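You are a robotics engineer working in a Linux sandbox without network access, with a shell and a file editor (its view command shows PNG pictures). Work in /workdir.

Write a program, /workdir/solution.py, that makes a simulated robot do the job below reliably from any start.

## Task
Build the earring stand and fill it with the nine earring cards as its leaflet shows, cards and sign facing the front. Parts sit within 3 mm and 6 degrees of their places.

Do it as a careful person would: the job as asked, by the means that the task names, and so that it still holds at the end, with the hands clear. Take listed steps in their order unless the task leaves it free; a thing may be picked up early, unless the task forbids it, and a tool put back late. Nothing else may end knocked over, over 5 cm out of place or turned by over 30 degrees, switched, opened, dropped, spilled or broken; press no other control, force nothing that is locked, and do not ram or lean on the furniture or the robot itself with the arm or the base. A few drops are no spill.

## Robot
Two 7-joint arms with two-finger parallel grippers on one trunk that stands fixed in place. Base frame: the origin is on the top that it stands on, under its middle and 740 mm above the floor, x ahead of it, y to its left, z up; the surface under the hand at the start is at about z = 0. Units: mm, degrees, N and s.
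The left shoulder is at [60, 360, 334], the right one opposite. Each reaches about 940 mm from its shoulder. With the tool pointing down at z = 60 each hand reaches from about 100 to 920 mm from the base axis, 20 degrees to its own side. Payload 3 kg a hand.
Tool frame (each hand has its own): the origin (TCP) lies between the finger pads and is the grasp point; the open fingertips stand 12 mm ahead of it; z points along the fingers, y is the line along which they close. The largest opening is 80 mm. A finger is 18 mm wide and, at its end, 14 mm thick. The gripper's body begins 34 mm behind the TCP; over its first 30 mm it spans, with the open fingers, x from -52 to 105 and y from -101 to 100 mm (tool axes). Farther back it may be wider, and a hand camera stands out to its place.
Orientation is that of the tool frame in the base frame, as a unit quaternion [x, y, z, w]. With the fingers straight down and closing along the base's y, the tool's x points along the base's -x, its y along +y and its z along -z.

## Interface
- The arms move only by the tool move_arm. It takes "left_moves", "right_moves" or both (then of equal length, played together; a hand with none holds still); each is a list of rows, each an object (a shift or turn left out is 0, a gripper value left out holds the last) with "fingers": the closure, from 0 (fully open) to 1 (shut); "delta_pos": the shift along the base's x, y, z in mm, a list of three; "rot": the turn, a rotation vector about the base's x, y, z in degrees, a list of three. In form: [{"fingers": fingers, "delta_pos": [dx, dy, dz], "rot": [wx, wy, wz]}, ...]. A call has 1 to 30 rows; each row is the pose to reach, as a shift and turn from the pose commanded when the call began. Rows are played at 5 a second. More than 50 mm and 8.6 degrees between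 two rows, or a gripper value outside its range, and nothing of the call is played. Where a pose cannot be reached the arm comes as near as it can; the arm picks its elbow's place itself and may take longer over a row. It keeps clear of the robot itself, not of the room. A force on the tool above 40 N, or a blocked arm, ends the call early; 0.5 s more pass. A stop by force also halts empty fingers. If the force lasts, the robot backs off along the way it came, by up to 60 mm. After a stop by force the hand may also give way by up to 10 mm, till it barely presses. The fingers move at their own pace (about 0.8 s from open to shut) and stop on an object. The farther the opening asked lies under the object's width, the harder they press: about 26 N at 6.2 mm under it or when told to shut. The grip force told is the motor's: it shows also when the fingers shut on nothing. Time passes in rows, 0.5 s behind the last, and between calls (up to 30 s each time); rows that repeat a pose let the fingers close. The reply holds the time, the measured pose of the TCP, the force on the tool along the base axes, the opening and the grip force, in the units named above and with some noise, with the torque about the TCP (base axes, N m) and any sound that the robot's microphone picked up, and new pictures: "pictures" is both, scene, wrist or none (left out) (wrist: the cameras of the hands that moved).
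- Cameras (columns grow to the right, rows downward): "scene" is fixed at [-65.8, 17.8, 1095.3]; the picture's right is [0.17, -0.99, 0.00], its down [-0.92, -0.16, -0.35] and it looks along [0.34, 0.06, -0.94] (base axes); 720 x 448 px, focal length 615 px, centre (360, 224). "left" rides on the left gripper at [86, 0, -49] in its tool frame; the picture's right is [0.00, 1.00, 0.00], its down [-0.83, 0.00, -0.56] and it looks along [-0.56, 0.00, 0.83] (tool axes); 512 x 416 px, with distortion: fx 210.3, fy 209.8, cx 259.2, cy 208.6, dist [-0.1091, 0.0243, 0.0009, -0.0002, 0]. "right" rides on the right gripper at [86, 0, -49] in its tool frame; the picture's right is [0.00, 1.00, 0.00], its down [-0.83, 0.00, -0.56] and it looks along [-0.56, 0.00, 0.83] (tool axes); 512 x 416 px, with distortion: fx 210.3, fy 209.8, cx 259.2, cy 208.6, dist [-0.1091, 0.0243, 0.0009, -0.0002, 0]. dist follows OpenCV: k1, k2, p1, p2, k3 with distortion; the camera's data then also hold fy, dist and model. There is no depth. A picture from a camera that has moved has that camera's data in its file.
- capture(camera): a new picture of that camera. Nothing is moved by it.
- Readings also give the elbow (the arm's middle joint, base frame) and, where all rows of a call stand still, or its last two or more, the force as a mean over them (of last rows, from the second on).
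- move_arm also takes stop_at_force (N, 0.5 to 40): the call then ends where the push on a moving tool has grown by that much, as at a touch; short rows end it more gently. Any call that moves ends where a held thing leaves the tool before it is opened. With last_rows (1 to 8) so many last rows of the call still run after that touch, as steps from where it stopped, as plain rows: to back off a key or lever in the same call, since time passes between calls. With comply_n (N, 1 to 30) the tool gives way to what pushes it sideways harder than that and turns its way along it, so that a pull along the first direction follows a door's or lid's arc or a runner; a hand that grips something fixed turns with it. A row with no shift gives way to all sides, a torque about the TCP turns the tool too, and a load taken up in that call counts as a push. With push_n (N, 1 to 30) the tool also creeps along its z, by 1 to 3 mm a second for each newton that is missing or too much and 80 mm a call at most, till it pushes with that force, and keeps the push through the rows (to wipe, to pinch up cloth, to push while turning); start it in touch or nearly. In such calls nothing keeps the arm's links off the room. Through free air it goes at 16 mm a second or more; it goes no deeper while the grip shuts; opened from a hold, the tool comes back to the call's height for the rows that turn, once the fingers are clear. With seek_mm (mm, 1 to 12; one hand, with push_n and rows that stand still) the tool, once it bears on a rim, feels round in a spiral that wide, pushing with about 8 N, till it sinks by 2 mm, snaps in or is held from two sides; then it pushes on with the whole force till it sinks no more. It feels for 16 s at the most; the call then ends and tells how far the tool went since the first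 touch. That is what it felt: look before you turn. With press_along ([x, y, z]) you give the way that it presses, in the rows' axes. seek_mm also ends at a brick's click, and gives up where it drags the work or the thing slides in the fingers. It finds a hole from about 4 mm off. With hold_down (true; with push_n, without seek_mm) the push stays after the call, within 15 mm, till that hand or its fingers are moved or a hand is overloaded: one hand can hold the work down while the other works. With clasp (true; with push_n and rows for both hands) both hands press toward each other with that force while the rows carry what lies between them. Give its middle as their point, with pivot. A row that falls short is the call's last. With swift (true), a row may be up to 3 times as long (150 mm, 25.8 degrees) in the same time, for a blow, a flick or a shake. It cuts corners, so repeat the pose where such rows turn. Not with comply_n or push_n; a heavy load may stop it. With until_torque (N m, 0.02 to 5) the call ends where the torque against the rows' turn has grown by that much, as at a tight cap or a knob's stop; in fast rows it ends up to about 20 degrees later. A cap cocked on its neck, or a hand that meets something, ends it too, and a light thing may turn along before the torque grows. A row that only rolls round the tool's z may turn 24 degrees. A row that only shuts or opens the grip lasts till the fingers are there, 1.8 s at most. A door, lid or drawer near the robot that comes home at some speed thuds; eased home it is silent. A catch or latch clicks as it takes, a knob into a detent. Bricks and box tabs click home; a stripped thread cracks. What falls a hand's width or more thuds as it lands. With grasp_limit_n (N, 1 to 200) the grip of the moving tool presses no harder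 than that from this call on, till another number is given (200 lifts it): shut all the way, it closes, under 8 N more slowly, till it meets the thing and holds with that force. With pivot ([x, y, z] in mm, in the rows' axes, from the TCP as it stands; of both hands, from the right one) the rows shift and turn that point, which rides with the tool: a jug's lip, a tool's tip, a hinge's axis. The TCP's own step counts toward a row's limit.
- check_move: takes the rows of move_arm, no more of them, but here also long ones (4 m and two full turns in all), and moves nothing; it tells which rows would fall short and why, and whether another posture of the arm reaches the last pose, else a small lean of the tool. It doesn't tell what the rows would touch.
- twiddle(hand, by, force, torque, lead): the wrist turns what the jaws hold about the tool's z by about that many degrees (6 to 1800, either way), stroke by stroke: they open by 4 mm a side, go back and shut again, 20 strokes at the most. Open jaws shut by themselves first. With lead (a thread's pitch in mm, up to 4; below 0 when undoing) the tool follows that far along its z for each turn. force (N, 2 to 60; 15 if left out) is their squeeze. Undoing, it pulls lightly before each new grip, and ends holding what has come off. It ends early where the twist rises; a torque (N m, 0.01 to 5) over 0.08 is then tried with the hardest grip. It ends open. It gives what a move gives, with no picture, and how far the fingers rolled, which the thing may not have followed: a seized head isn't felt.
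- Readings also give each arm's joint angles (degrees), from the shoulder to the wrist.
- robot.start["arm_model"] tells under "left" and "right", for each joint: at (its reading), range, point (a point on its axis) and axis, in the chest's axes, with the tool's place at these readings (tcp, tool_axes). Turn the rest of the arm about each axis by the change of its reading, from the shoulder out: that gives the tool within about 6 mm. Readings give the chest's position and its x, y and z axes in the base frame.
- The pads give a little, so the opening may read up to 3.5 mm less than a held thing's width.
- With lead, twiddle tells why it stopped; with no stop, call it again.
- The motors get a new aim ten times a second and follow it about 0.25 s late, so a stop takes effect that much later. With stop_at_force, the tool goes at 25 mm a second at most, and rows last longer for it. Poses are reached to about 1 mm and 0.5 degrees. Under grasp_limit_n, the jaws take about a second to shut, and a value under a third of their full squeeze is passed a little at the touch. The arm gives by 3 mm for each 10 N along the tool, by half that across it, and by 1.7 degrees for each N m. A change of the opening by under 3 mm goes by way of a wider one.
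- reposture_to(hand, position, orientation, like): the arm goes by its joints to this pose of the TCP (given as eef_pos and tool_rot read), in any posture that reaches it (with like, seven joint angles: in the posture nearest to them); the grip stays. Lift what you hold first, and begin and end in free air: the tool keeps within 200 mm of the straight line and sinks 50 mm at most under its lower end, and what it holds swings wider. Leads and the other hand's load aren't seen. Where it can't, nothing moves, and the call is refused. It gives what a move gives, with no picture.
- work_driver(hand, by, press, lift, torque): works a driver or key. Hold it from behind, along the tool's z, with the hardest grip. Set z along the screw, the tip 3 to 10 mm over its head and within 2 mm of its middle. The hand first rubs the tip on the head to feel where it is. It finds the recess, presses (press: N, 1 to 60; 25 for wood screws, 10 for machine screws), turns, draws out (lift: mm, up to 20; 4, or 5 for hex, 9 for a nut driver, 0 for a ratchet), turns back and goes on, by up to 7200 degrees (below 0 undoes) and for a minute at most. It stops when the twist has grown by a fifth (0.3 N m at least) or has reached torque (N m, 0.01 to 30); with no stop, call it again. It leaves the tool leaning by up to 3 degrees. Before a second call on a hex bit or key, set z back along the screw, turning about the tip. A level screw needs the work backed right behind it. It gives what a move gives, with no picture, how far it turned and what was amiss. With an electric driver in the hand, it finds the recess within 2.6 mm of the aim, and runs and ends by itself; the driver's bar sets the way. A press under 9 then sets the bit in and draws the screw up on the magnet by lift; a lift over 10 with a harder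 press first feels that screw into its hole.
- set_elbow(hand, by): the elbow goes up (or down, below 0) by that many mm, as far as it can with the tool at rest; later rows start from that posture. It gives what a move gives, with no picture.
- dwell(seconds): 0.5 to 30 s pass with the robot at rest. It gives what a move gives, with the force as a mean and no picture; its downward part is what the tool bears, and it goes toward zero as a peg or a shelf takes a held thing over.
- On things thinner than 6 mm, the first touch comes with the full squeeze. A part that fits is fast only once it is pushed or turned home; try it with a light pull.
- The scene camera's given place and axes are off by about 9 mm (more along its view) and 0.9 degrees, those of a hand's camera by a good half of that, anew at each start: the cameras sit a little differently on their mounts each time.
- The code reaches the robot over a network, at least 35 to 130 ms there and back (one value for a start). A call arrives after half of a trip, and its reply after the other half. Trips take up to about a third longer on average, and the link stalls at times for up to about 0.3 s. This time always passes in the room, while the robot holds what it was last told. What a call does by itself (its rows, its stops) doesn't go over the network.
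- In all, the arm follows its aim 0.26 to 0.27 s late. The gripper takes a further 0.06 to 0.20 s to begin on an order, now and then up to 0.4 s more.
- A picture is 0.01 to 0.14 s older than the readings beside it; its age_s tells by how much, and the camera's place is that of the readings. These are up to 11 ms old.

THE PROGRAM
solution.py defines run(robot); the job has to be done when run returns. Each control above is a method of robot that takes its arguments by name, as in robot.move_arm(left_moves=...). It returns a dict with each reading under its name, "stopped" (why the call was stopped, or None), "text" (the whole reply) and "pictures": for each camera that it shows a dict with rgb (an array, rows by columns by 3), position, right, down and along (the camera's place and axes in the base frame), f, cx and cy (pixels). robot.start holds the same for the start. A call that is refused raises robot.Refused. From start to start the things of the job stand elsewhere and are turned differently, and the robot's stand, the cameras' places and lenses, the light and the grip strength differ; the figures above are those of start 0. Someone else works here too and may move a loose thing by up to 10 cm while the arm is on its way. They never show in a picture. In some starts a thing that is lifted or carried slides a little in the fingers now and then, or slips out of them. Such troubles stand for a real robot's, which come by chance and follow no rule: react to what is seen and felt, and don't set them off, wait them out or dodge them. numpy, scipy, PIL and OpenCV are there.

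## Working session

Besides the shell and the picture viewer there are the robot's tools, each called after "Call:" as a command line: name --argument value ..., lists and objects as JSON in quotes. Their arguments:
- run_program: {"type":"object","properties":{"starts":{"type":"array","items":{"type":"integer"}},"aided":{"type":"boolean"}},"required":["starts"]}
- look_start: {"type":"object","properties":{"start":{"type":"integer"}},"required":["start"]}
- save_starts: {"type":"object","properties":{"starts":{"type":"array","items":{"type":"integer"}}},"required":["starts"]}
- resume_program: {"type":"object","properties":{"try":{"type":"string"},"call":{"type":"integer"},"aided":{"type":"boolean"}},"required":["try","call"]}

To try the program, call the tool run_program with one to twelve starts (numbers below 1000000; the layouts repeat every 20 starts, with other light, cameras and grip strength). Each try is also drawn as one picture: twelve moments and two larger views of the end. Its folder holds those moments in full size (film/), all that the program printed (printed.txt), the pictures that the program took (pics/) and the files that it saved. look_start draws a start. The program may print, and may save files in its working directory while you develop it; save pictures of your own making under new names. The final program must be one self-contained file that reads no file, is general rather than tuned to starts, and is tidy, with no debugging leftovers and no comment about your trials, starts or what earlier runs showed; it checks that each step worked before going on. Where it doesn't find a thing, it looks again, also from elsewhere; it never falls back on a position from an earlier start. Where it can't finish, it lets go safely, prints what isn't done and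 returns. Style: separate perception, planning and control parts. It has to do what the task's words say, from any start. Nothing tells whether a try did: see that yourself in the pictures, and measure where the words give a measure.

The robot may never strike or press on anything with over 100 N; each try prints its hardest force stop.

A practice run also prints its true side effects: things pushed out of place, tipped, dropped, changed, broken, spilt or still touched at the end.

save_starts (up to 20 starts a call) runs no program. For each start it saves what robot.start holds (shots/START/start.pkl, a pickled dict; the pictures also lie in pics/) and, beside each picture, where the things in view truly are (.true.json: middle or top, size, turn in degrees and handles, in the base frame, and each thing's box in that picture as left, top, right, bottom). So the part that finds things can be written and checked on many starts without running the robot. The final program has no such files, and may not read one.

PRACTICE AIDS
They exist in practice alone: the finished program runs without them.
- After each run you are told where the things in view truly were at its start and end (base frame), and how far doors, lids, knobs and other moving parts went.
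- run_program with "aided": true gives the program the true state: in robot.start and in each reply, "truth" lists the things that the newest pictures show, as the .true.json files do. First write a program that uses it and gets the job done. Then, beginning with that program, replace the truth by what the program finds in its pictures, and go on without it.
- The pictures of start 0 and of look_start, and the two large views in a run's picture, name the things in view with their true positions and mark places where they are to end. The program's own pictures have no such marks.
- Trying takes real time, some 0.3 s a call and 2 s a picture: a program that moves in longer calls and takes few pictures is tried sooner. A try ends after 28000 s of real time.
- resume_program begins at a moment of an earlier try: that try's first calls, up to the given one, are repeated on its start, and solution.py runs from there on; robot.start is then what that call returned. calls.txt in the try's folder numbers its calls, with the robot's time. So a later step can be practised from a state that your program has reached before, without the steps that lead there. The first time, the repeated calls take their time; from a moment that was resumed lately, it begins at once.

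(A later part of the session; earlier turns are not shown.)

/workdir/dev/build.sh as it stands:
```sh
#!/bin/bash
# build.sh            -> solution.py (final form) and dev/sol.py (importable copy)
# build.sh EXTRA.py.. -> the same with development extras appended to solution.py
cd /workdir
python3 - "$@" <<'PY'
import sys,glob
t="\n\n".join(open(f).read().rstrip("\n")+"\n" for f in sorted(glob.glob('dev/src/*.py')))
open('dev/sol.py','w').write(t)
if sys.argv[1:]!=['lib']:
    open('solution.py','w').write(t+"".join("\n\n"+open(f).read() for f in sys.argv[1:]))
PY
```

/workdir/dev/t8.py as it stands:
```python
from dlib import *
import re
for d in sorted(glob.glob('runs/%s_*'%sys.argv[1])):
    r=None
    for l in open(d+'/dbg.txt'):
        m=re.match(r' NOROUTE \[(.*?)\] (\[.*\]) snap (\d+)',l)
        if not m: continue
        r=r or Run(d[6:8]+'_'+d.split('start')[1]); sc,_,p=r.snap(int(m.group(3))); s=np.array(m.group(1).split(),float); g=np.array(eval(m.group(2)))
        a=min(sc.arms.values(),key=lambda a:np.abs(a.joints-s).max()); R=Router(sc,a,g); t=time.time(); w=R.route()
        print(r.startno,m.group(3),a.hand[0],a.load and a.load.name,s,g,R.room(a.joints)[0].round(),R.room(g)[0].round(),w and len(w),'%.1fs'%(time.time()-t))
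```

```bash
cd /workdir && cat dev/src/40_control.py dev/src/50_survey.py
```

```text
# ======================================================================================================
# Control
# ======================================================================================================

TOUCHED, LOST, SHORT = "as much as was asked", "left the tool", "out of reach"


def rows_to(start, goal, pace):
    """The rows of a straight move by `pace` mm a row, and two more in which the tool settles."""
    step = np.r_[goal[:3, 3] - start[:3, 3], six_of(goal @ inverse(start))[3:]]
    count = int(np.clip(np.ceil(max(length(step[:3]) / pace, length(step[3:]) / 3)), 1, 28))
    return [{"delta_pos": (step[:3] * share).tolist(), "rot": (step[3:] * share).tolist()}
            for share in np.minimum(np.arange(1, count + 3) / count, 1)]


class Driver:
    """Moves the arms, takes pictures and keeps the scene in step with the readings."""

    def __init__(self, robot):
        self.robot = robot
        start = robot.start
        arms = {hand: Arm(hand, Chain(start["arm_model"][hand], start["chest position"])) for hand in HANDS}
        self.scene = Scene(arms)
        self.read(start)
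        for arm in arms.values():
            arm.aim = arm.tool

    def read(self, reply):
        """Takes the readings over, and notices a load that is gone."""
        for hand, arm in self.scene.arms.items():
            arm.tool = pose_of(reply[hand + "_eef_pos"], Rotation.from_quat(reply[hand + "_tool_rot"]).as_matrix())
            arm.joints = np.array(reply[hand + "_joint angles"], float)
            arm.opening = reply[hand + "_width"]
            arm.force = np.array(reply.get(hand + "_mean force", reply[hand + "_wrist_force"]))
        if arm := self.scene.loaded_arm():
            part = arm.load
            part.pose = arm.tool @ arm.grip
            if arm.opening < 0.4 * part.shape.size.min():
                arm.load, part.pose = None, shift(z=-part.corners[:, 2].min()) @ part.pose
                raise Trouble(f"the {part.name} slipped out of the fingers")

    def hindrance(self, reply, arm, goal):
        """Reads the reply to a move. Returns what stopped the move or cut it short, or None."""
        hindrance = reply["stopped"] or (SHORT if SHORT in reply["text"] else None)
        try:
            self.read(reply)
        finally:
            arm.aim = arm.tool if hindrance else goal
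        if hindrance and LOST in hindrance:
            self.rest(1.0)
        return hindrance

    def play(self, arm, rows, goal, **options):
        return self.hindrance(self.robot.move_arm(**{arm.hand + "_moves": rows}, **options), arm, goal)

    def turn_joints(self, arm, joints):
        tool = arm.chain.tools(joints)[0]
        reply = self.robot.reposture_to(hand=arm.hand, position=tool[:3, 3].tolist(), like=joints.tolist(),
                                        orientation=Rotation.from_matrix(tool[:3, :3]).as_quat().tolist())
        return self.hindrance(reply, arm, tool)

    def rest(self, seconds=0.5):
        self.read(self.robot.dwell(seconds=seconds))

    def look(self, arm):
        return self.view_in(self.robot.capture(camera=arm.hand), arm)

    def view_in(self, reply, arm):
        picture = reply["pictures"][arm.hand]
        axes = Rotation.from_matrix(np.transpose([picture[key] for key in ("right", "down", "along")])).as_matrix()
        tool = pose_of(arm.tool[:3, 3], axes @ GIVEN_MOUNT[:3, :3].T)
        own = Solids.join([HAND, finger_solids(arm.opening)]).at(tool)
        cover = Solids.join([own, Solids.balls(arm.chain.foot()), self.scene.partner(arm).solids()])
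        return View(picture, tool, arm.mount, cover, table_colour_in(self.robot.start["pictures"][arm.hand]))

    def reposture(self, arm, joints, halvings=3):
        """Turns the joints evenly to a posture, in smaller steps if that is refused. Tells whether the arm got there.
        An arm that meets something goes back."""
        start = arm.joints
        try:
            hindrance = self.turn_joints(arm, joints)
        except self.robot.Refused:
            return halvings > 0 and all(self.reposture(arm, step, halvings - 1) for step in ((start + joints) / 2, joints))
        if hindrance and LOST not in hindrance:
            with contextlib.suppress(self.robot.Refused):
                self.turn_joints(arm, start)
            raise Trouble(f"the {arm.hand} arm was stopped on its way")
        return not hindrance and arm.chain.are_alike(arm.joints, joints)

    def travel(self, arm, goal):
        """Takes the arm to a posture through free air. Tells whether it got there."""
        barred = []
        while len(barred) < 4:
            route = Router(self.scene, arm, goal, barred).route()
            if route is None:
                break
            legs = itertools.pairwise([arm.joints, *route])
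            missed = next((leg for leg in legs if not self.reposture(arm, leg[1])), None)
            if missed is None:
                return True
            barred.append(missed)
        return False

    def go(self, arm, goal):
        if not self.travel(arm, goal):
            raise Trouble(f"the {arm.hand} arm finds no way")

    def glide(self, arm, goal, pace=6.0, guard=None):
        """Moves the tool straight to a pose, by `pace` mm a row. Tells whether a push of `guard` N stopped it."""
        start = arm.aim
        hindrance = self.play(arm, rows_to(start, goal, pace), goal, **({"stop_at_force": guard} if guard else {}))
        if hindrance and TOUCHED in hindrance:
            way = unit((goal - start)[:3, 3])
            arm.aim = pose_of(start[:3, 3] + way * dot(way, (arm.tool - start)[:3, 3]), arm.tool[:3, :3])
            return True
        if hindrance and LOST in hindrance:
            return self.glide(arm, goal, pace, guard)
        if hindrance or max(apart(arm.tool, goal)) > 6:
            raise Trouble(f"the {arm.hand} hand did not get through")
        return False

    def feel_slope(self, arm):
        """Presses the load lightly onto what it has met. Returns the way in which that pushes it aside, if any."""
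        start = arm.aim
        for down in (1.2, 2.4):
            self.glide(arm, shift(z=-down) @ start, 0.6)
            self.rest()
            if arm.force[2] > 2:
                break
        push = arm.force * (1, 1, 0)
        self.glide(arm, shift(z=0.5) @ start)
        return unit(push) * (length(push) > 0.5)

    def set_fingers(self, arm, opening):
        for _ in range(2):
            if abs(opening - arm.opening) < 1 or not self.play(arm, [{"fingers": 1 - opening / WIDEST}] * 2, arm.aim):
                return

    def grip(self, arm, part, grasp):
        """Shuts the fingers on the part, which they bring to their middle, and checks its width."""
        off = six_of(inverse(gripping_pose(part, grasp)) @ arm.tool) * (1, 0, 1, 0, 1, 0)
        self.set_fingers(arm, 0)
        if not max(grasp.width - 3.5, 0.4 * grasp.width) < arm.opening < grasp.width + 2.5:
            self.set_fingers(arm, grasp.opening)
            raise Trouble(f"the fingers missed the {part.name}")
        self.scene.partner(arm).load = part.carrier = None
        arm.load, arm.grasp, arm.grip = part, grasp, inverse(grasp.pose @ motion(off))

    def release(self, arm, part, retreat):
        """Opens the fingers, well clear of the part if there is room for that on the way to the retreat."""
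        obstacles = self.scene.obstacles(arm, [part])
        way = [between(arm.tool, retreat, share) for share in np.linspace(0, 1, 7)]
        openings = np.minimum(arm.grasp.width + np.array([40, 26, RELEASE]), WIDEST).tolist()
        roomy = (opening for opening in openings if hand_room(finger_solids(opening), way, obstacles).min() > 5)
        arm.load = None
        self.set_fingers(arm, next(roomy, openings[-1]))

    def park(self, arm):
        return arm.chain.are_alike(arm.joints, PARKED) or self.travel(arm, PARKED)

    def make_way_for(self, arm):
        """Parks the other arm. This one steps aside for it if need be."""
        partner = self.scene.partner(arm)
        if not (self.park(partner) or self.park(arm) and self.park(partner)):
            raise Trouble(f"the {partner.hand} arm finds no way aside")

    def aim_camera(self, arm, sights, subjects=(), partner_postures=None):
        """Takes the hand's camera to where it comes near one of the wishes. Tells whether it got there."""
        options = heapq.merge(*(viewpoints(self.scene, arm, sight, subjects, partner_postures) for sight in sights), key=cost_of)
        return any(self.travel(arm, joints) for _, joints in itertools.islice(options, 5))

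    def clear_look(self, arm):
        """A picture from where the hand is, once it is at rest, with empty fingers wide open if there is room."""
        roomy = hand_room(finger_solids(WIDEST), [arm.tool], self.scene.obstacles(arm))[0] > 8
        if roomy and not arm.load and arm.opening < WIDEST - 2:
            self.set_fingers(arm, WIDEST)
        else:
            self.rest()
        return self.look(arm)
# ======================================================================================================
# The job
# ======================================================================================================

# Until the table has been seen, the arms keep out of where the tallest parts and the leaflets could be.
UNSEEN = Solids.boxes([(190, 900, -1000, 1000, 0, 225), (550, 900, -1000, 1000, 0, 285)])
KIT = {BASE: 1, HOLDER: 1, RACK: 1, RAIL: 3, SIGN: 1}
WIDER = (0, 1, 3, 8, 8)
ALL_ROUND = ((0, 85), (50, 50), (-50, 50), (180, 55))


class Survey:
    """Finds the kit, the leaflets and how the cameras sit on the hands, and finds things again that have moved."""

    def __init__(self, driver):
        self.driver, self.scene, self.views, self.vouched = driver, driver.scene, [], None
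        self.mounts = [arm.mount for arm in self.scene.arms.values()]

    def take(self, sights_of):
        """Each arm in turn takes the pictures that sights_of(arm) wishes for."""
        views = []
        for arm in sorted(self.scene.arms.values(), key=lambda arm: -length(arm.joints - PARKED)):
            self.driver.make_way_for(arm)
            views += [self.driver.clear_look(arm) for sight in sights_of(arm) if self.driver.aim_camera(arm, [sight])]
        self.views += views
        return views

    def overview(self, x, ys):
        self.take(lambda arm: [Sight((x, y * arm.side, 0), 0, 90, 440, swing=10, roll_cost=2) for y in ys])

    def circle(self, base, wishes):
        def sights(arm):
            ahead = base.middle - arm.chain.shoulder
            azimuth = np.degrees(np.arctan2(ahead[1], ahead[0]))
            return [Sight(carry(base.pose, BASE.corners[1::2] + 2 * Z), azimuth + swung, dip, distance, 20, roll, 4)
                    for swung, dip, distance, roll in wishes]
        return self.take(sights)

    def missing(self, shape):
        return KIT[shape] - sum(thing.shape is shape for thing in self.scene.things)

    def find_all(self, shapes):
        """Finds the things of these shapes, looking from further places while one is missing."""
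        builders = {BASE: base_at, HOLDER: holder_at, RACK: lambda pose: rack_at(pose, self.views),
                    RAIL: lambda pose: [Thing("rail", RAIL, pose)], SIGN: lambda pose: [Thing("sign", SIGN, pose)]}
        for x, ys in ((0, ()), (300, (700, 370, 40)), (520, (650, 330, 10))):
            if ys:
                self.overview(x, ys)
            chart = Chart(self.views)
            for shape in shapes:
                spots = chart.spots(shape)
                for _ in range(self.missing(shape)):
                    yaws = (0, 180) if shape is HOLDER else (0,)
                    self.scene.things += find(builders[shape], spots, self.views, self.scene.things, yaws)
            if not any(map(self.missing, shapes)):
                return
        raise Trouble("a part of the kit was not found")

    def looks_at(self, point, distance, directions, subjects):
        """Yields a picture of the point from each direction (azimuth and dip), by the hand that gets there best."""
        for direction in directions:
            sight = Sight(point, *direction, distance)
            costs = {arm: cost_of(next(viewpoints(self.scene, arm, sight, subjects, [PARKED]), [np.inf])) + 9 * bool(arm.load)
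                     for arm in self.scene.arms.values()}
            for arm in sorted(costs, key=costs.get):
                self.driver.make_way_for(arm)
                if self.driver.aim_camera(arm, [sight], subjects):
                    yield self.driver.clear_look(arm)
                    break

    def is_in_place(self, thing, views):
        """Finds the thing's group again. Tells whether that took no further pictures and it is where it was.
        If further pictures show it where it was after all, they vouch for it the next time."""
        group, before = self.scene.group(thing), thing.pose
        vouched, self.vouched = self.vouched is thing, None
        freedom = Freedom(group, shift(*group[0].middle[:2]), on_table(3, 1.5))
        if locate(freedom, views, self.scene.things, widenings=WIDER) > FOUND or vouched:
            return max(apart(before, thing.pose)) < 5
        self.find_moved(thing)
        self.vouched = thing if max(apart(before, thing.pose)) < 5 else None
        return False

    def find_moved(self, thing):
        """Finds the group of a thing that has been moved on the table."""
        group = self.scene.group(thing)
        carrier, others = group[0], [other for other in self.scene.things if other not in group]
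        attitude = turn(z=-heading(carrier.pose)) @ shift(*-carrier.pose[:3, 3]) @ carrier.pose

        def build(pose):
            return [replace(member, pose=pose @ inverse(carrier.pose) @ member.pose) for member in group]

        views = []
        for view in self.looks_at(carrier.middle, 350, ALL_ROUND, self.scene.things):
            views.append(view)
            chart = Chart(views, carrier.middle[:2] - 280, carrier.middle[:2] + 280)
            spots = (min(spot, spun(spot, 180), key=lambda pose: apart(pose, carrier.pose)[1])
                     for spot in chart.spots(carrier.shape, attitude))
            found = find(build, spots, views, others)
            if found:
                for member, copy in zip(group, found):
                    member.pose = copy.pose
                return
        if carrier.shape not in HANDLING:
            raise Trouble(f"the {carrier.name} is not to be found")
        self.find_fallen(thing)

    def find_fallen(self, part, guesses=()):
        """Finds a part that may lie or lean anyhow. A pose is believed once pictures from nearby bear it out."""
        things, views, before = self.scene.things, [], part.pose
        others = [thing for thing in things if thing is not part]
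        for distance in (240, 420):
            views += self.looks_at(part.middle, distance, ALL_ROUND, things)
            chart = Chart(views, part.middle[:2] - 1.2 * distance, part.middle[:2] + 1.2 * distance)
            poses = itertools.chain([part.pose, *guesses], likely_poses(part, chart, others, self.scene.fixtures))
            for part.pose in views and best_fits(part, poses, views, things)[:3]:
                near = list(self.looks_at(part.middle, 130 + part.shape.size.max() / 3, ALL_ROUND[:3], [part]))
                if locate(anyhow(part), near + views[-4:], things, widenings=(0, 1)) > FOUND:
                    settle_flip(part, near + views, things, margin=0.1)
                    return
            part.pose = before
        raise Trouble(f"the {part.name} is not to be found")

    def read_sign(self, sign):
        """Looks at the sign's sides until it is clear which one is lettered."""
        directions = [(heading(sign.pose) + azimuth, 45) for azimuth in (0, 180, 35, 145)]
        views = []
        for view in self.looks_at(carry(sign.pose, SIGN.inner[:12]), 190, directions, [sign]):
            if self.is_in_place(sign, [view]):
                views.append(view)
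            if settle_flip(sign, views, self.scene.things, margin=0.02, upright=True) > 0.2:
                return

    def run(self):
        scene = self.scene
        first = [self.driver.view_in(self.driver.robot.start, arm) for arm in scene.arms.values()]
        scene.fixtures = Solids.join([fixtures(Chart(first).far_edge() - 15), UNSEEN])
        self.overview(410, (560, 170))
        self.find_all([BASE])
        base = scene.things[0]
        self.circle(base, ((0, 80, 340, 90), (0, 75, 340, 270), (0, 65, 420, 0)))
        for _ in range(2):
            calibrate(base, self.views, self.mounts)
        chart = Chart(self.views)
        scene.things += chart.leaflets()
        self.find_all([HOLDER, RACK, RAIL, SIGN])
        known = Solids.join([solids_of(scene.things), *(Solids.balls(arm.chain.foot()) for arm in scene.arms.values())])
        scene.fixtures = Solids.join([fixtures(chart.far_edge() - 5), chart.clutter(known)])
        self.circle(base, ((-40, 45, 200, 180), (0, 75, 170, 90), (40, 45, 200, 180)))
        calibrate(base, self.views, self.mounts)
        self.read_sign(next(thing for thing in scene.things if thing.shape is SIGN))
        return base
```

```bash
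cd /workdir && cat dev/x_debug.py dev/x_job.py dev/ev.py; dev/build.sh lib; (time timeout 500 dev/py dev/t8.py 027) 2>&1 | tail -20
```

```text
import os,re,pickle,time,traceback
np.set_printoptions(suppress=True,precision=2,linewidth=200)
DBG=dict(views=[],fits=[],marks=[],truth=[]); _out=open('dbg.txt','w')
def P(*a): print(re.sub(r'\[ ','[',re.sub(' +',' ',' '.join(map(str,a)))),file=_out,flush=True)
def _shape(s):
    for k,v in {**globals(),**CARDS}.items():
        if v is s: return k
    return tuple(np.c_[s.low,s.high].ravel())
def _things(T): return [(t.name,_shape(t.shape),t.pose.copy()) for t in T]
def snap(tag):
    sc=DBG.get('scene')
    if not sc: return
    ix=lambda t: sc.things.index(t) if t in sc.things else None
    DBG.setdefault('snaps',[]).append(dict(tag=tag,things=_things(sc.things),carriers=[ix(t.carrier) for t in sc.things],fixtures=vars(sc.fixtures),place=DBG.get('place'),
        parts=[ix(p.part) for p in itertools.chain(*getattr(DBG.get('builder'),'steps',[]))],
        arms={h:dict(mount=a.mount.copy(),tool=a.tool,aim=a.aim,joints=a.joints,opening=a.opening,load=ix(a.load),grip=a.grip,grasp=a.grasp and vars(a.grasp)) for h,a in sc.arms.items()}))
    return len(DBG['snaps'])-1
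class _Robot:
    def __init__(s,r): s.r=r; s.start=r.start; s.Refused=r.Refused; s.n=0; s.t=0; s.last=r.start
    def __getattr__(s,k):
        def f(**kw):
            s.n+=1; rec=dict(n=s.n,k=k,kw=kw,before={h:s.last[h+'_joint angles'] for h in HANDS},snap=len(DBG.get('snaps',[]))-1); DBG.setdefault('calls',[]).append(rec)
            try: rep=getattr(s.r,k)(**kw)
            except s.r.Refused as e: P('REFUSED',s.n,k,str(e)[:200],kw.get('hand'),s.last.get(kw.get('hand','')+'_joint angles'),np.round(kw.get('like',0),1).tolist()); raise
            s.t=rep.get('t',s.t); s.last={**s.last,**rep}
            rec.update(after={h:s.last[h+'_joint angles'] for h in HANDS},t=s.t,stopped=rep.get('stopped'),short=re.findall('arm would meet [^;]*',rep['text']))
            if k=='reposture_to' and not rep['stopped'] and DBG.get('scene') and np.abs(np.diff(DBG['scene'].arms[kw['hand']].chain.balls(np.array([kw['like'],rec['after'][kw['hand']]])),axis=0)).max()>25: P('NOTE unlike',s.n,np.round(kw['like']),np.round(rec['after'][kw['hand']]))
            if rep.get('stopped') and 'as much as was asked' not in rep['stopped']: P('STOPPED',s.n,k,rep['stopped'][:200])
            odd=[l for l in rep['text'].splitlines() if not l.startswith(('left_','right_','chest','t:','stopped','left joints allow','stops so far','right joints allow','head pan')) and k!='capture']
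            if odd: P('TEXT',s.n,k,' | '.join(odd)[:200])
            if k=='capture' and 'truth' in rep: DBG['truth'].append((len(DBG['views']),rep['truth']))
            return rep
        return f
_look=Driver.look
def look(s,arm):
    v=_look(s,arm); v.index=len(DBG['views']); v.hand=arm.hand
    DBG['views'].append(dict(hand=arm.hand,call=s.robot.n,pic={k:x for k,x in v.picture.items() if k!='rgb'},tool=v.tool,cover=vars(v.cover))); DBG['scene']=s.scene
    return v
Driver.look=look
_locate=locate
def locate(freedom,views,things,anchors=(),*m,**k):
    T=list(dict.fromkeys([*freedom.things,*things,*anchors]))
    rec=dict(before=_things(T),n=len(freedom.things),frame=freedom.frame,spread=freedom.spread,loose=freedom.loose,views=[v.index for v in views],anchors=[T.index(a) for a in anchors],mounts=[v.mount.copy() for v in views],slack0=[v.slack for v in views])
    a=_locate(freedom,views,things,anchors,*m,**k)
    rec.update(six=freedom.six,slack=[v.slack for v in views],agreed=a); DBG['fits'].append(rec)
    P(f'   fit{len(DBG["fits"])-1}',freedom.things[0].name,rec['views'],freedom.six,'agree %.2f doubt %.2f'%(a,freedom.doubt()))
    return a
def wrap(owner,name,show):
    f=getattr(owner,name) if owner else globals()[name]
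    def g(*a,**k):
        r=f(*a,**k); show(r,*a,**k); return r
    setattr(owner,name,g) if owner else globals().__setitem__(name,g)
def debugged(main):
    def run(robot):
        r=_Robot(robot)
        try: main(r)
        except Exception as e: P('CRASH',traceback.format_exc()); print('CRASH',repr(e))
        finally:
            snap('end'); sc=DBG.pop('scene',None); DBG.pop('builder',None)
            if sc: DBG.update(things=_things(sc.things),mounts={h:a.mount for h,a in sc.arms.items()},start={k:v for k,v in robot.start.items() if k!='pictures'})
            P('END cpu %.0f s, %d views, %d calls, t %.0f'%(time.process_time(),len(DBG['views']),r.n,r.t))
            pickle.dump(DBG,open('dbg.pkl','wb'))
    return run
def _pre(owner,name,show):
    f=getattr(owner,name)
    def g(*a,**k):
        show(*a,**k)
        try: return f(*a,**k)
        except Trouble as e:
            if not hasattr(e,'told'): e.told=1; P('TROUBLE in',name,e,'snap',snap('trouble'))
            raise
    setattr(owner,name,g)
def _g(g): return 'grasp %s %s w%g r%g'%(g.pose[:3,3],g.pose[:3,2],g.width,g.rock)
def _at(s): return 'call %d t %.0f snap %s'%(s.driver.robot.n,s.driver.robot.t,snap('at'))
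_pre(Builder,'fill',lambda s,p:(DBG.update(place=p.name,builder=s),P('==',p.name,_at(s))))
_pre(Builder,'advance',lambda *a:0)
_pre(Builder,'inspect',lambda s:P('== inspect',_at(s)))
_pre(Builder,'fetch',lambda s,t,a,g,r:P(' FETCH',t.name,t.pose[:3,3],a.hand,_g(g),'cost %.1f'%r.cost,r.postures[1].round(),_at(s)))
_pre(Builder,'hand_over',lambda s,a,g,gi,ta:P(' HANDOVER from',a.hand,_g(g),'at',gi.tools[1][:3,3],'cost %.1f %.1f'%(gi.cost,ta.cost),_at(s)))
_pre(Builder,'deliver',lambda s,a,p,r:P(' DELIVER',a.hand,'cost %.1f'%r.cost,r.postures[1].round(),_at(s)))
_pre(Builder,'set_down',lambda s,a:P('NOTE set_down',a.hand,_at(s)))
_pre(Survey,'find_moved',lambda s,t:P('NOTE find_moved',t.name,t.middle,_at(s)))
_pre(Survey,'find_fallen',lambda s,t,*a:P('NOTE find_fallen',t.name,t.middle,_at(s)))
wrap(Survey,'find_fallen',lambda r,s,t,*a:P('NOTE found',t.name,t.middle.round(1),'x',t.pose[:3,0],'z',t.pose[:3,2],_at(s)))
wrap(Survey,'find_moved',lambda r,s,t,*a:P('NOTE found',t.name,t.middle.round(1),round(heading(t.pose))))
wrap(Builder,'lower',lambda r,s,a,p,o:P(' LOWER',r,'h %.1f'%p.height_of(a.load)))
wrap(Place,'holds',lambda r,s,t:P(' holds' if r else 'NOTE not seated',six_of(inverse(s.seat())@t.pose@s.turn_of(t))))
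_flip=settle_flip
def settle_flip(t,views,things,margin=0.,**k):
    b=t.pose; ev=np.array([marking_evidence(t,b@f,views,things) for f in (shift(),*t.shape.flips)]); r=_flip(t,views,things,margin,**k)
    if len(ev)>1: P('   flips' if b is t.pose else 'NOTE flipped',t.name,[v.index for v in views][-4:],ev)
    return r
def _glide(r,s,arm,goal,pace=12,guard=None,**k):
    if guard: P('  glide',s.robot.n,arm.hand[0],'TOUCH' if r else '','togo',(goal-arm.tool)[:3,3],'off',(arm.tool-arm.aim)[:3,3],six_of(arm.tool@inverse(arm.aim))[3:],'F',s.robot.last[arm.hand+'_wrist_force'],'w',arm.opening)
wrap(Driver,'glide',_glide)
wrap(Driver,'grip',lambda r,s,arm,p,g:P('  grip',arm.opening,'F',s.robot.last[arm.hand+'_wrist_force'],s.robot.last[arm.hand+'_torque']))
wrap(Router,'route',lambda r,s: r is None and P('  NOROUTE',s.ends[0].round(),s.ends[1].round().tolist(),'snap',snap('noroute')))
wrap(Driver,'aim_camera',lambda r,s,arm,*a,**k: r or P('  NOVIEW',arm.hand,'snap',snap('noview')))
wrap(Driver,'feel_slope',lambda r,s,arm:P('  FEEL',r))
_pre(Builder,'examine',lambda s,a,*p:p or P('NOTE examine',a.hand,_at(s)))
wrap(Driver,'rest',lambda r,s,*a:[P('  meanF',a.hand[0],a.force) for a in s.scene.arms.values() if length(a.force)>1.2])
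run=debugged(run)
import sys,glob,re,collections
n=sys.argv[1]; D=[f'runs/{n}_start{s}' for s in sys.argv[2:]] or sorted(glob.glob(f'runs/{n}_start*'),key=lambda d:int(d.split('start')[1]))
for d in D:
    L=open(d+'/dbg.txt').read().splitlines(); c=lambda k:sum(k in l for l in L)
    print('===',d.split('start')[1],'refused',c('REFUSED'),'noroute',c('NOROUTE'),'noview',c('NOVIEW'),'relower',c('LOWER False'),'feel',c('FEEL'),*[l[4:] for l in L if l.startswith('END')])
    ev=collections.OrderedDict(); p='survey'
    for l in L:
        if l.startswith('=='): p=re.sub(r'card on the | call.*','',l[3:])
        elif re.match('STOPPED|TEXT|TROUBLE|SLIP |CRASH|NOTE',l) and 'head pan' not in l and not (n=='024' and 'unlike' in l):
            l=re.sub(r'\|? ?hardest press.*|hand out of reach.*?: the arm would|; the commanded.*|; short by.*| to the place of the .*(?= snap)|stopped in row \d+ ','',l)
            if len(l.split())>3 or l.startswith(('CRASH','NOTE')): ev.setdefault((p,re.sub(r'[\d.]+','',l)),[]).append(l)
    for (p,_),v in list(ev.items())[:14]: print(f'  [{p}]',v[0][:130],f'x{len(v)}' if len(v)>1 else '')
54 12 l None [  0. -45.   0.  95.  -0. 110. -30.] [-93.  28.   8. 142.  25.  93. -35.] [30. 31.] [20. 25.] None 8.3s
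54 13 l None [  0. -45.   0.  95.  -0. 110. -30.] [-90.  12.  12. 148.  25.  90. -73.] [30. 31.] [24. 22.] None 8.2s
54 14 l None [  0. -45.   0.  95.  -0. 110. -30.] [-97.  25.   2. 149.  26.  91. -39.] [30. 31.] [23. 30.] None 8.5s
54 16 l None [  0. -45.   0.  95.  -0. 110. -30.] [-93.  13.  10. 143.  21.  95. -73.] [30. 31.] [30. 25.] None 9.0s
54 17 l None [  0. -45.   0.  95.  -0. 110. -30.] [ -93.  -26.   -1.  166.   24.   88. -161.] [30. 31.] [30. 25.] None 9.0s
54 18 l None [  0. -45.   0.  95.  -0. 110. -30.] [-97.   5.  -4. 155.  21.  92. -77.] [30. 31.] [30. 30.] None 8.9s
54 19 l None [  0. -45.   0.  95.  -0. 110. -30.] [-94.  32.  -5. 139.  26. 100.   1.] [30. 31.] [30. 26.] None 8.3s
54 20 l None [  0. -45.   0.  95.  -0. 110. -30.] [ -93.  -20.  -10.  166.   19.   89. -113.] [30. 31.] [30. 25.] None 8.8s
55 10 l None [  0. -45.  -0.  95.  -0. 110. -30.] [ -99.  -11.   25.  161.   32.   87. -115.] [30. 30.] [30. 31.] None 9.3s
55 11 l None [  0. -45.  -0.  95.  -0. 110. -30.] [ -95.  -14.   33.  167.   44.   83. -115.] [30. 30.] [30. 28.] None 9.1s
55 12 l None [  0. -45.  -0.  95.  -0. 110. -30.] [-90.   9.   5. 155.  29.  87. -75.] [30. 30.] [30. 22.] None 8.4s
55 28 r None [  1. -45.  -0.  95.  -0. 110. -30.] [  69.   32.   16.  118. -102.   78. -119.] [ 30. 162.] [15. 12.] None 7.4s
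55 29 r None [  1. -45.  -0.  95.  -0. 110. -30.] [  36.   25.   48.  128. -110.   69. -123.] [ 30. 162.] [30. 23.] None 7.1s
55 30 r None [  1. -45.  -0.  95.  -0. 110. -30.] [  36.   25.   48.  128. -110.   69. -123.] [ 30. 162.] [30. 23.] None 7.0s
55 31 r None [  1. -45.  -0.  95.  -0. 110. -30.] [  51.   22.   32.  129. -111.   63.  -75.] [ 30. 162.] [30.  9.] None 7.3s
55 32 r None [  1. -45.  -0.  95.  -0. 110. -30.] [  65.   30.   22.  125. -118.   74.   11.] [ 30. 162.] [27.  6.] None 7.2s

real	3m57.984s
user	3m56.166s
sys	0m0.491s
```

```bash
cd /workdir && cat dev/src/30_kinematics.py dev/src/31_routes.py; cat dev/t8.py
```

```text
# ======================================================================================================
# Planning
# ======================================================================================================

UPPER_ARM = np.array([82.5, 0.0, 316.0])
FOREARM = np.array([-82.5, 0.0, 384.0])
WRIST_OFFSET = 88.0
TOOL_LENGTH = 207.0
# The arms keep out of postures that reach round the mast, lean far back or bend the hand back onto the forearm.
WORKING_RANGE = np.array([(-115, 115), (-60, 180), (-130, 130), (0, 180), (-125, 125), (-22, 180), (-360, 360)], float)
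PARKED = np.array([0.0, -45, 0, 95, 0, 110, -30])
SHOWING = np.array([42.0, -15, 0, 105, 0, 90, 42])


def spin(axis, degrees):
    """Rotation matrices about y (axis 1) or z (axis 2)."""
    cos, sin = np.cos(np.radians(degrees)), np.sin(np.radians(degrees))
    i, j = (axis + 1) % 3, (axis + 2) % 3
    matrices = np.zeros((len(degrees), 3, 3))
    matrices[:, axis, axis] = 1
    matrices[:, i, i], matrices[:, i, j], matrices[:, j, i], matrices[:, j, j] = cos, -sin, sin, cos
    return matrices


class Chain:
    """The kinematics of one arm, in terms of its joint readings."""

    def __init__(self, model, chest):
        self.shoulder = np.add(model["point"][0], chest)
        self.signs = np.array([np.sign(model["axis"][0][2]), 1.0] * 4)[:7]
        self.low, self.high = np.clip(np.transpose(model["range"]), *WORKING_RANGE.T)

    def frames(self, joints):
        q = np.reshape(joints, (-1, 7)) * self.signs
        first = spin(2, q[:, 0])
        upper = first @ spin(1, q[:, 1]) @ spin(2, q[:, 2])
        fore = upper @ spin(1, q[:, 3])
        last = fore @ spin(2, q[:, 4]) @ spin(1, q[:, 5])
        elbow = self.shoulder + upper @ UPPER_ARM
        wrist = elbow + fore @ FOREARM
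        tool = np.tile(np.eye(4), (len(q), 1, 1))
        tool[:, :3, :3] = last @ spin(2, q[:, 6])
        tool[:, :3, 3] = wrist + last @ (-WRIST_OFFSET, 0, TOOL_LENGTH)
        return first, upper, fore, last, elbow, wrist, tool

    def tools(self, joints):
        return self.frames(joints)[-1]

    def balls(self, joints):
        """Balls (x, y, z, radius) that fill the moving links, from the shoulder to the flange."""
        first, upper, fore, last, elbow, wrist, _ = self.frames(joints)
        aside = self.signs[0] * Y
        balls = [(self.shoulder + y * first @ aside + z * upper @ Z, 58) for y, z in
                 ((-76, 0), (-25, 0), (25, 0), (76, 0), (30, 65), (0, 125), (0, 180), (0, 240))]
        balls += [(elbow + upper @ ((-40, 0, -40) + 35 * aside), 55), (elbow + fore @ ((-40, 0, 40) - 35 * aside), 55)]
        balls += [(elbow + y * upper @ aside, 55) for y in (-58, 0, 58)]
        balls += [(wrist + y * last @ aside - z * fore @ Z, r) for y, z, r in
                  ((0, 305, 58), (0, 230, 58), (45, 180, 42), (78, 130, 32), (90, 75, 34), (82, 0, 52), (15, 0, 54))]
        balls += [(wrist + last @ (-WRIST_OFFSET, 0, z), r) for z, r in ((-35, 49), (15, 49), (70, 52))]
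        return np.stack([np.c_[middle, np.full(len(middle), radius)] for middle, radius in balls], 1)

    def are_alike(self, joints, others):
        return length(np.diff(self.balls([joints, others]), axis=0)).max() < 40

    def foot(self):
        """Balls that fill the column under the shoulder, with the room that the robot keeps round it."""
        return np.array([(*self.shoulder[:2], z, radius) for z, radius in ((15, 105), (75, 96), (115, 92), (220, 58), (270, 66))])

    def postures(self, tool):
        """All the postures that reach the pose, for a fine row of angles of the last joint."""
        q7 = np.arange(self.low[6], self.high[6], 2.0) * self.signs[6]
        last = tool[:3, :3] @ spin(2, -q7)
        reach = tool[:3, 3] - last @ (-WRIST_OFFSET, 0, TOOL_LENGTH) - self.shoulder
        a, b = np.linalg.norm(UPPER_ARM), np.linalg.norm(FOREARM)
        with np.errstate(invalid="ignore"):
            q4 = np.degrees(np.arccos((dot(reach, reach) - a * a - b * b) / (2 * a * b))
                            + np.arcsin(UPPER_ARM[0] / a) - np.arcsin(FOREARM[0] / b))
            in_fore = spin(1, -q4) @ UPPER_ARM + FOREARM
            in_last = np.einsum("nij,ni->nj", last, reach)
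            swing = np.degrees(np.arccos(in_fore[:, 2] / np.hypot(in_last[:, 0], in_last[:, 2])))
        found = []
        for side in (1, -1):
            q6 = side * swing - np.degrees(np.arctan2(in_last[:, 0], in_last[:, 2]))
            rolled = np.einsum("nij,nj->ni", spin(1, q6), in_last) * np.sign(in_fore[:, :1])
            q5 = -np.degrees(np.arctan2(rolled[:, 1], rolled[:, 0]))
            upper = last @ spin(1, -q6) @ spin(2, -q5) @ spin(1, -q4)
            for lean in (1, -1):
                q1 = np.degrees(np.arctan2(lean * upper[:, 1, 2], lean * upper[:, 0, 2]))
                q2 = lean * np.degrees(np.arccos(np.clip(upper[:, 2, 2], -1, 1)))
                q3 = np.degrees(np.arctan2(lean * upper[:, 2, 1], -lean * upper[:, 2, 0]))
                found.append(np.stack([q1, q2, q3, q4, q5, q6, q7], 1) * self.signs)
        found = np.concatenate(found)
        return found[np.all((found > self.low + 1) & (found < self.high - 1), axis=1)]

    def strain(self, joints):
        """How awkward postures are: near the joints' ends, stretched out, or with the elbow far back or aside."""
        room = np.minimum(joints - self.low, self.high - joints)
        room[:, 3] = np.minimum(room[:, 3], (joints[:, 3] - 35) / 4)
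        return (4 * np.sum(np.maximum(1 - room / (20, 20, 20, 10, 20, 12, 20), 0) ** 2, axis=1)
                + (joints[:, 2] / 80) ** 2 + (joints[:, 4] / 90) ** 2 + ((joints[:, 6] + 45) / 300) ** 2)


@dataclass(eq=False)
class Arm:
    """What is known of one arm. `aim` is the commanded pose, `grip` the pose of the load in the tool frame."""
    hand: str
    chain: Chain
    mount: np.ndarray = field(default_factory=GIVEN_MOUNT.copy)
    tool: np.ndarray = None
    aim: np.ndarray = None
    joints: np.ndarray = None
    opening: float = WIDEST
    force: np.ndarray = None
    load: Thing = None
    grip: np.ndarray = None
    grasp: "Grasp" = None

    @property
    def side(self):
        return np.sign(self.chain.shoulder[1])

    @property
    def held(self):
        """The grasp as the load now lies in it."""
        slid = max(apart(self.grasp.pose, inverse(self.grip))) > 2.5
        return replace(self.grasp, pose=inverse(self.grip)) if slid else self.grasp

    def gripper(self):
        """The hand and its load, in the tool frame."""
        load = [self.load.shape.solids.at(self.grip)] if self.load else []
        return Solids.join([hand_solids(self.opening)] + load)

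    def solids(self, joints=None, margin=0.0):
        """The arm as it stands or in a given posture, with a margin round its links."""
        tool = self.tool if joints is None else self.chain.tools(joints)
        links = np.r_[self.chain.foot(), self.chain.balls(self.joints if joints is None else joints)[0]]
        return Solids.join([Solids.balls(links).grown(margin), hand_solids(self.opening).at(tool)])


@dataclass
class Scene:
    arms: dict
    fixtures: Solids = None
    things: list = field(default_factory=list)

    def partner(self, arm):
        return self.arms[OTHER[arm.hand]]

    def loaded_arm(self):
        return next((arm for arm in self.arms.values() if arm.load), None)

    def group(self, thing):
        """The thing's carrier with all that it carries."""
        carrier = thing.carrier or thing
        return [carrier] + [other for other in self.things if other.carrier is carrier]

    def obstacles(self, arm, without=(), partner_postures=None):
        """What the arm has to keep clear of. The other arm counts as it stands, or in the given postures."""
        things = [thing for thing in self.things if thing is not arm.load and thing not in without]
        partner = [self.partner(arm).solids(joints, 8.0) for joints in partner_postures or [None]]
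        return Solids.join([self.fixtures, solids_of(things), *partner])
AMPLE = 30.0


def hand_room(gripper, tools, obstacles, enough=AMPLE):
    """The gap round the gripper at each of the poses."""
    return gripper.at(tools).gaps(obstacles, enough).reshape(len(tools), -1).min(1)


def link_room(chain, joints, gripper, obstacles):
    """For each posture the least gap of the arm's links to the obstacles, to each other and to the gripper."""
    balls, tools = chain.balls(joints), chain.tools(joints)
    middles, radii = balls[..., :3], balls[..., 3]
    outer = obstacles.distances(middles.reshape(-1, 3)).min(1).reshape(radii.shape) - radii
    trunk = np.concatenate([np.tile(chain.foot(), (len(balls), 1, 1)), balls[:, :7] + (0, 0, 0, 14)], axis=1)
    wrist = balls[:, -7:, None]
    folded = length(wrist[..., :3] - trunk[:, None, :, :3]) - wrist[..., 3] - trunk[:, None, :, 3]
    local = (trunk[..., :3] - tools[:, None, :3, 3]) @ tools[:, :3, :3]
    own = gripper.distances(local.reshape(-1, 3)).min(1).reshape(len(balls), -1) - trunk[..., 3]
    return np.min([outer.min(1), folded.min((1, 2)) - 2, own.min(1) - 10], axis=0)


def nearest_posture(chain, tool, joints):
    postures = chain.postures(tool)
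    return postures[length(postures - joints).argmin()] if len(postures) else None


def best_postures(arm, tools, gripper, obstacles):
    """The cost and the postures of the easiest way through a row of nearby poses, or None."""
    rows = [arm.chain.postures(tools[0])]
    for before, tool in zip(tools, tools[1:]):
        postures = arm.chain.postures(tool)
        if not len(postures) or not len(rows[0]):
            return None
        change = length(rows[-1][:, None] - postures)
        smooth = change.min(1) < 8 + np.dot(apart(before, tool), (0.5, 2.5))
        rows = [row[smooth] for row in rows + [postures[change.argmin(1)]]]
    if not len(rows[0]):
        return None
    cost = np.max([arm.chain.strain(row) for row in rows], axis=0) + length(rows[-1] - arm.joints) / 400
    order = np.argsort(cost)[::len(cost) // 24 + 1]
    room = np.min([link_room(arm.chain, row[order], gripper, obstacles) for row in rows], axis=0)
    cost = np.where(room > 4, cost[order] + 4 * np.maximum(1 - room / AMPLE, 0) ** 2, np.inf)
    return (cost.min(), [row[order[cost.argmin()]] for row in rows]) if np.isfinite(cost.min()) else None


def cost_of(option):
    return option[0]


def cheapest_first(options, work_out):
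    """Takes (rough cost, option) in rising order and yields (cost, result) in rising order.
    work_out(option) gives (further cost, result) or None, and is put off as long as can be."""
    ready = []
    for index, (rough, option) in enumerate(options):
        while ready and ready[0][0] <= rough + 0.5:
            yield heapq.heappop(ready)[::2]
        found = work_out(option)
        if found:
            heapq.heappush(ready, (rough + found[0], index, found[1]))
    yield from (entry[::2] for entry in sorted(ready))


class Router:
    """Finds a way for one arm to a goal, as a row of postures between which its joints turn evenly.
    `barred` are pairs of postures between which the robot has refused to move."""
    ROOMY, TIGHT = (24, 14), (13, 6)
    SWEEP = np.array([1.5, 1.5, 1.0, 1.0, 0.6, 0.6, 0.35])

    def __init__(self, scene, arm, goal, barred=()):
        self.chain, self.ends, self.barred = arm.chain, np.array([arm.joints, goal]), barred
        self.gripper, self.obstacles = arm.gripper(), scene.obstacles(arm)
        self.end_room = self.room(self.ends)

    def room(self, joints):
        """For each posture the gaps round the gripper and round the links."""
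        return np.c_[hand_room(self.gripper, self.chain.tools(joints), self.obstacles),
                     link_room(self.chain, joints, self.gripper, self.obstacles)]

    def free_share(self, a, b, margins):
        """How much of the way from a to b keeps the margins. Near a tight end less will do."""
        shares = np.linspace(0, 1, int(np.abs(b - a).max() / 2.5) + 3)
        near_ends = shares[1] * np.array([0.25, 0.55, 1.5])
        shares, free = np.sort(np.r_[shares, near_ends, 1 - near_ends]), 0
        for joints in filter(len, np.split(a + (b - a) * shares[1:, None], (6, 18))):
            gone = np.abs(joints[:, None] - self.ends).max(-1, keepdims=True)
            needed = np.clip(self.end_room + 0.3 * gone - 4, np.minimum(self.end_room - 1, 3), margins).min(1)
            clear = np.all(self.room(joints) > needed, axis=1)
            free += np.argmin([*clear, False])
            if not clear.all():
                break
        return shares[free]

    def is_barred(self, a, b):
        return any(np.abs(np.subtract(leg, pair)).max() < 0.1 * np.abs(leg[1] - leg[0]).max() + 1
                   for pair in self.barred for leg in itertools.pairwise([a, *self.split(a, b)]))

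    def shortened(self, path, margins):
        """The path without those postures that can be left out. Its own legs count as free."""
        if len(path) < 3:
            return path
        skips = (k for k in range(len(path) - 1, 1, -1)
                 if not self.is_barred(path[0], path[k]) and self.free_share(path[0], path[k], margins) == 1)
        return path[:1] + self.shortened(path[next(skips, 1):], margins)

    def plain_path(self, margins):
        """A path that goes straight, or that lifts the tool at either end; or None."""
        lifted = [[nearest_posture(self.chain, shift(z=lift) @ self.chain.tools(end)[0], end) for lift in (0, 40, 100, 180)]
                  for end in self.ends]
        lifted = [[joints for joints in row if joints is not None and self.free_share(end, joints, margins) == 1]
                  for end, row in zip(self.ends, lifted)]
        return next(([self.ends[0], a, b, self.ends[1]] for a, b in itertools.product(*lifted)
                     if not self.is_barred(a, b) and self.free_share(a, b, margins) == 1), None)

    def grow(self, tree, toward, margins):
        """Lengthens the nearest of the tree's paths toward a posture. Returns how much of the way was free."""
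        path = tree[length((np.array([path[-1] for path in tree]) - toward) * self.SWEEP).argmin()]
        share = 0 if self.is_barred(path[-1], toward) else self.free_share(path[-1], toward, margins)
        if share == 1 or share * np.abs(toward - path[-1]).max() > 4:
            tree.append(path + [path[-1] + (toward - path[-1]) * (1 if share == 1 else 0.75 * share)])
        return share

    def winding_path(self, margins, trials):
        """Grows a tree of paths at random from either end until the two meet. Returns that path, or None."""
        random = np.random.default_rng(len(self.barred))
        trees = [[[end]] for end in self.ends]
        for one, other in itertools.islice(itertools.cycle((trees, trees[::-1])), trials):
            joints = random.normal(one[random.integers(len(one))][-1], random.choice((8, 20, 50)) / np.sqrt(self.SWEEP))
            if (self.grow(one, np.clip(joints, self.chain.low + 8, self.chain.high - 8), margins)
                    and self.grow(other, one[-1][-1], margins) == 1):
                return trees[0][-1] + trees[1][-1][-2::-1]
        return None

    def route(self):
        for margins, trials in ((self.ROOMY, 400), (self.TIGHT, 1500)):
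            if path := self.plain_path(margins) or self.winding_path(margins, trials):
                path = self.shortened(path, margins)
                return [joints for leg in itertools.pairwise(path) for joints in self.split(*leg)]
        return None

    def split(self, a, b):
        """Cuts a leg into pieces on which the tool tilts little and keeps near the straight line."""
        tools = self.chain.tools(np.linspace(a, b, 9))
        places, ups = tools[:, :3, 3], tools[:, 2, :3]
        bow = length(places - np.linspace(places[0], places[-1], 9)).max()
        if bow < 120 and (ups @ ups[0]).min() > 0.9 and places[:, 2].min() > min(places[0, 2], places[-1, 2]) - 30:
            return [b]
        return self.split(a, (a + b) / 2) + self.split((a + b) / 2, b)


@dataclass
class Sight:
    """A wish for a picture: of which points, along which compass direction and dip, and from how far.
    `swing` tells how freely the direction may differ, `roll_cost` how firm the wish for the camera's roll is."""
    points: np.ndarray
    azimuth: float
    dip: float
    distance: float
    swing: float = 30.0
    roll: float = 180.0
    roll_cost: float = 0.3


def face_sights(part):
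    """Wishes for a picture of either broad side of a part in the air."""
    normal = part.pose[:3, part.shape.size.argmin()]
    return [Sight(carry(part.pose, part.shape.inner[:12]), np.degrees(np.arctan2(y, x)),
                  np.clip(np.degrees(np.arcsin(-z)), 20, 70), 110 + part.shape.size.max() / 2) for x, y, z in (normal, -normal)]


def viewpoints(scene, arm, sight, subjects, partner_postures):
    """Yields (cost, posture) for pictures that come near the wish. The subjects don't count as hiding the points."""
    obstacles, gripper = scene.obstacles(arm, (), partner_postures), arm.gripper()
    cover = Solids.join([solids_of(thing for thing in scene.things if thing not in subjects), scene.partner(arm).solids()])
    points = np.reshape(sight.points, (-1, 3))
    rolls = {sight.roll + off: sight.roll_cost * abs(off) / 90 for off in range(-135, 181, 45)}
    to_tool = np.array([turn(y=90) @ turn(z=roll - 90) @ turn(x=-15) @ inverse(arm.mount) for roll in rolls])
    options = []
    for swung, dipped, farther in itertools.product(np.arange(-2, 2.1, 0.5), (-12, 0, 12, 24), (1, 1.3, 1.7)):
        eye = (shift(*points.mean(0)) @ turn(z=sight.azimuth + swung * sight.swing) @ turn(y=sight.dip + dipped)
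               @ shift(-sight.distance * farther))
        cost = swung ** 2 + (dipped / 15) ** 2 + 4 * (farther - 1) + 8 * cover.hide(eye[:3, 3], points).mean()
        options += [(cost + extra, tool) for extra, tool in zip(rolls.values(), eye @ to_tool)]

    def work_out(tool):
        found = hand_room(gripper, [tool], obstacles)[0] > 18 and best_postures(arm, [tool], gripper, obstacles)
        return found and (found[0], found[1][0])

    return cheapest_first(sorted(options, key=cost_of), work_out)
from dlib import *
import re
for d in sorted(glob.glob('runs/%s_*'%sys.argv[1])):
    r=None
    for l in open(d+'/dbg.txt'):
        m=re.match(r' NOROUTE \[(.*?)\] (\[.*\]) snap (\d+)',l)
        if not m: continue
        r=r or Run(d[6:8]+'_'+d.split('start')[1]); sc,_,p=r.snap(int(m.group(3))); s=np.array(m.group(1).split(),float); g=np.array(eval(m.group(2)))
        a=min(sc.arms.values(),key=lambda a:np.abs(a.joints-s).max()); R=Router(sc,a,g); t=time.time(); w=R.route()
        print(r.startno,m.group(3),a.hand[0],a.load and a.load.name,s,g,R.room(a.joints)[0].round(),R.room(g)[0].round(),w and len(w),'%.1fs'%(time.time()-t))
```

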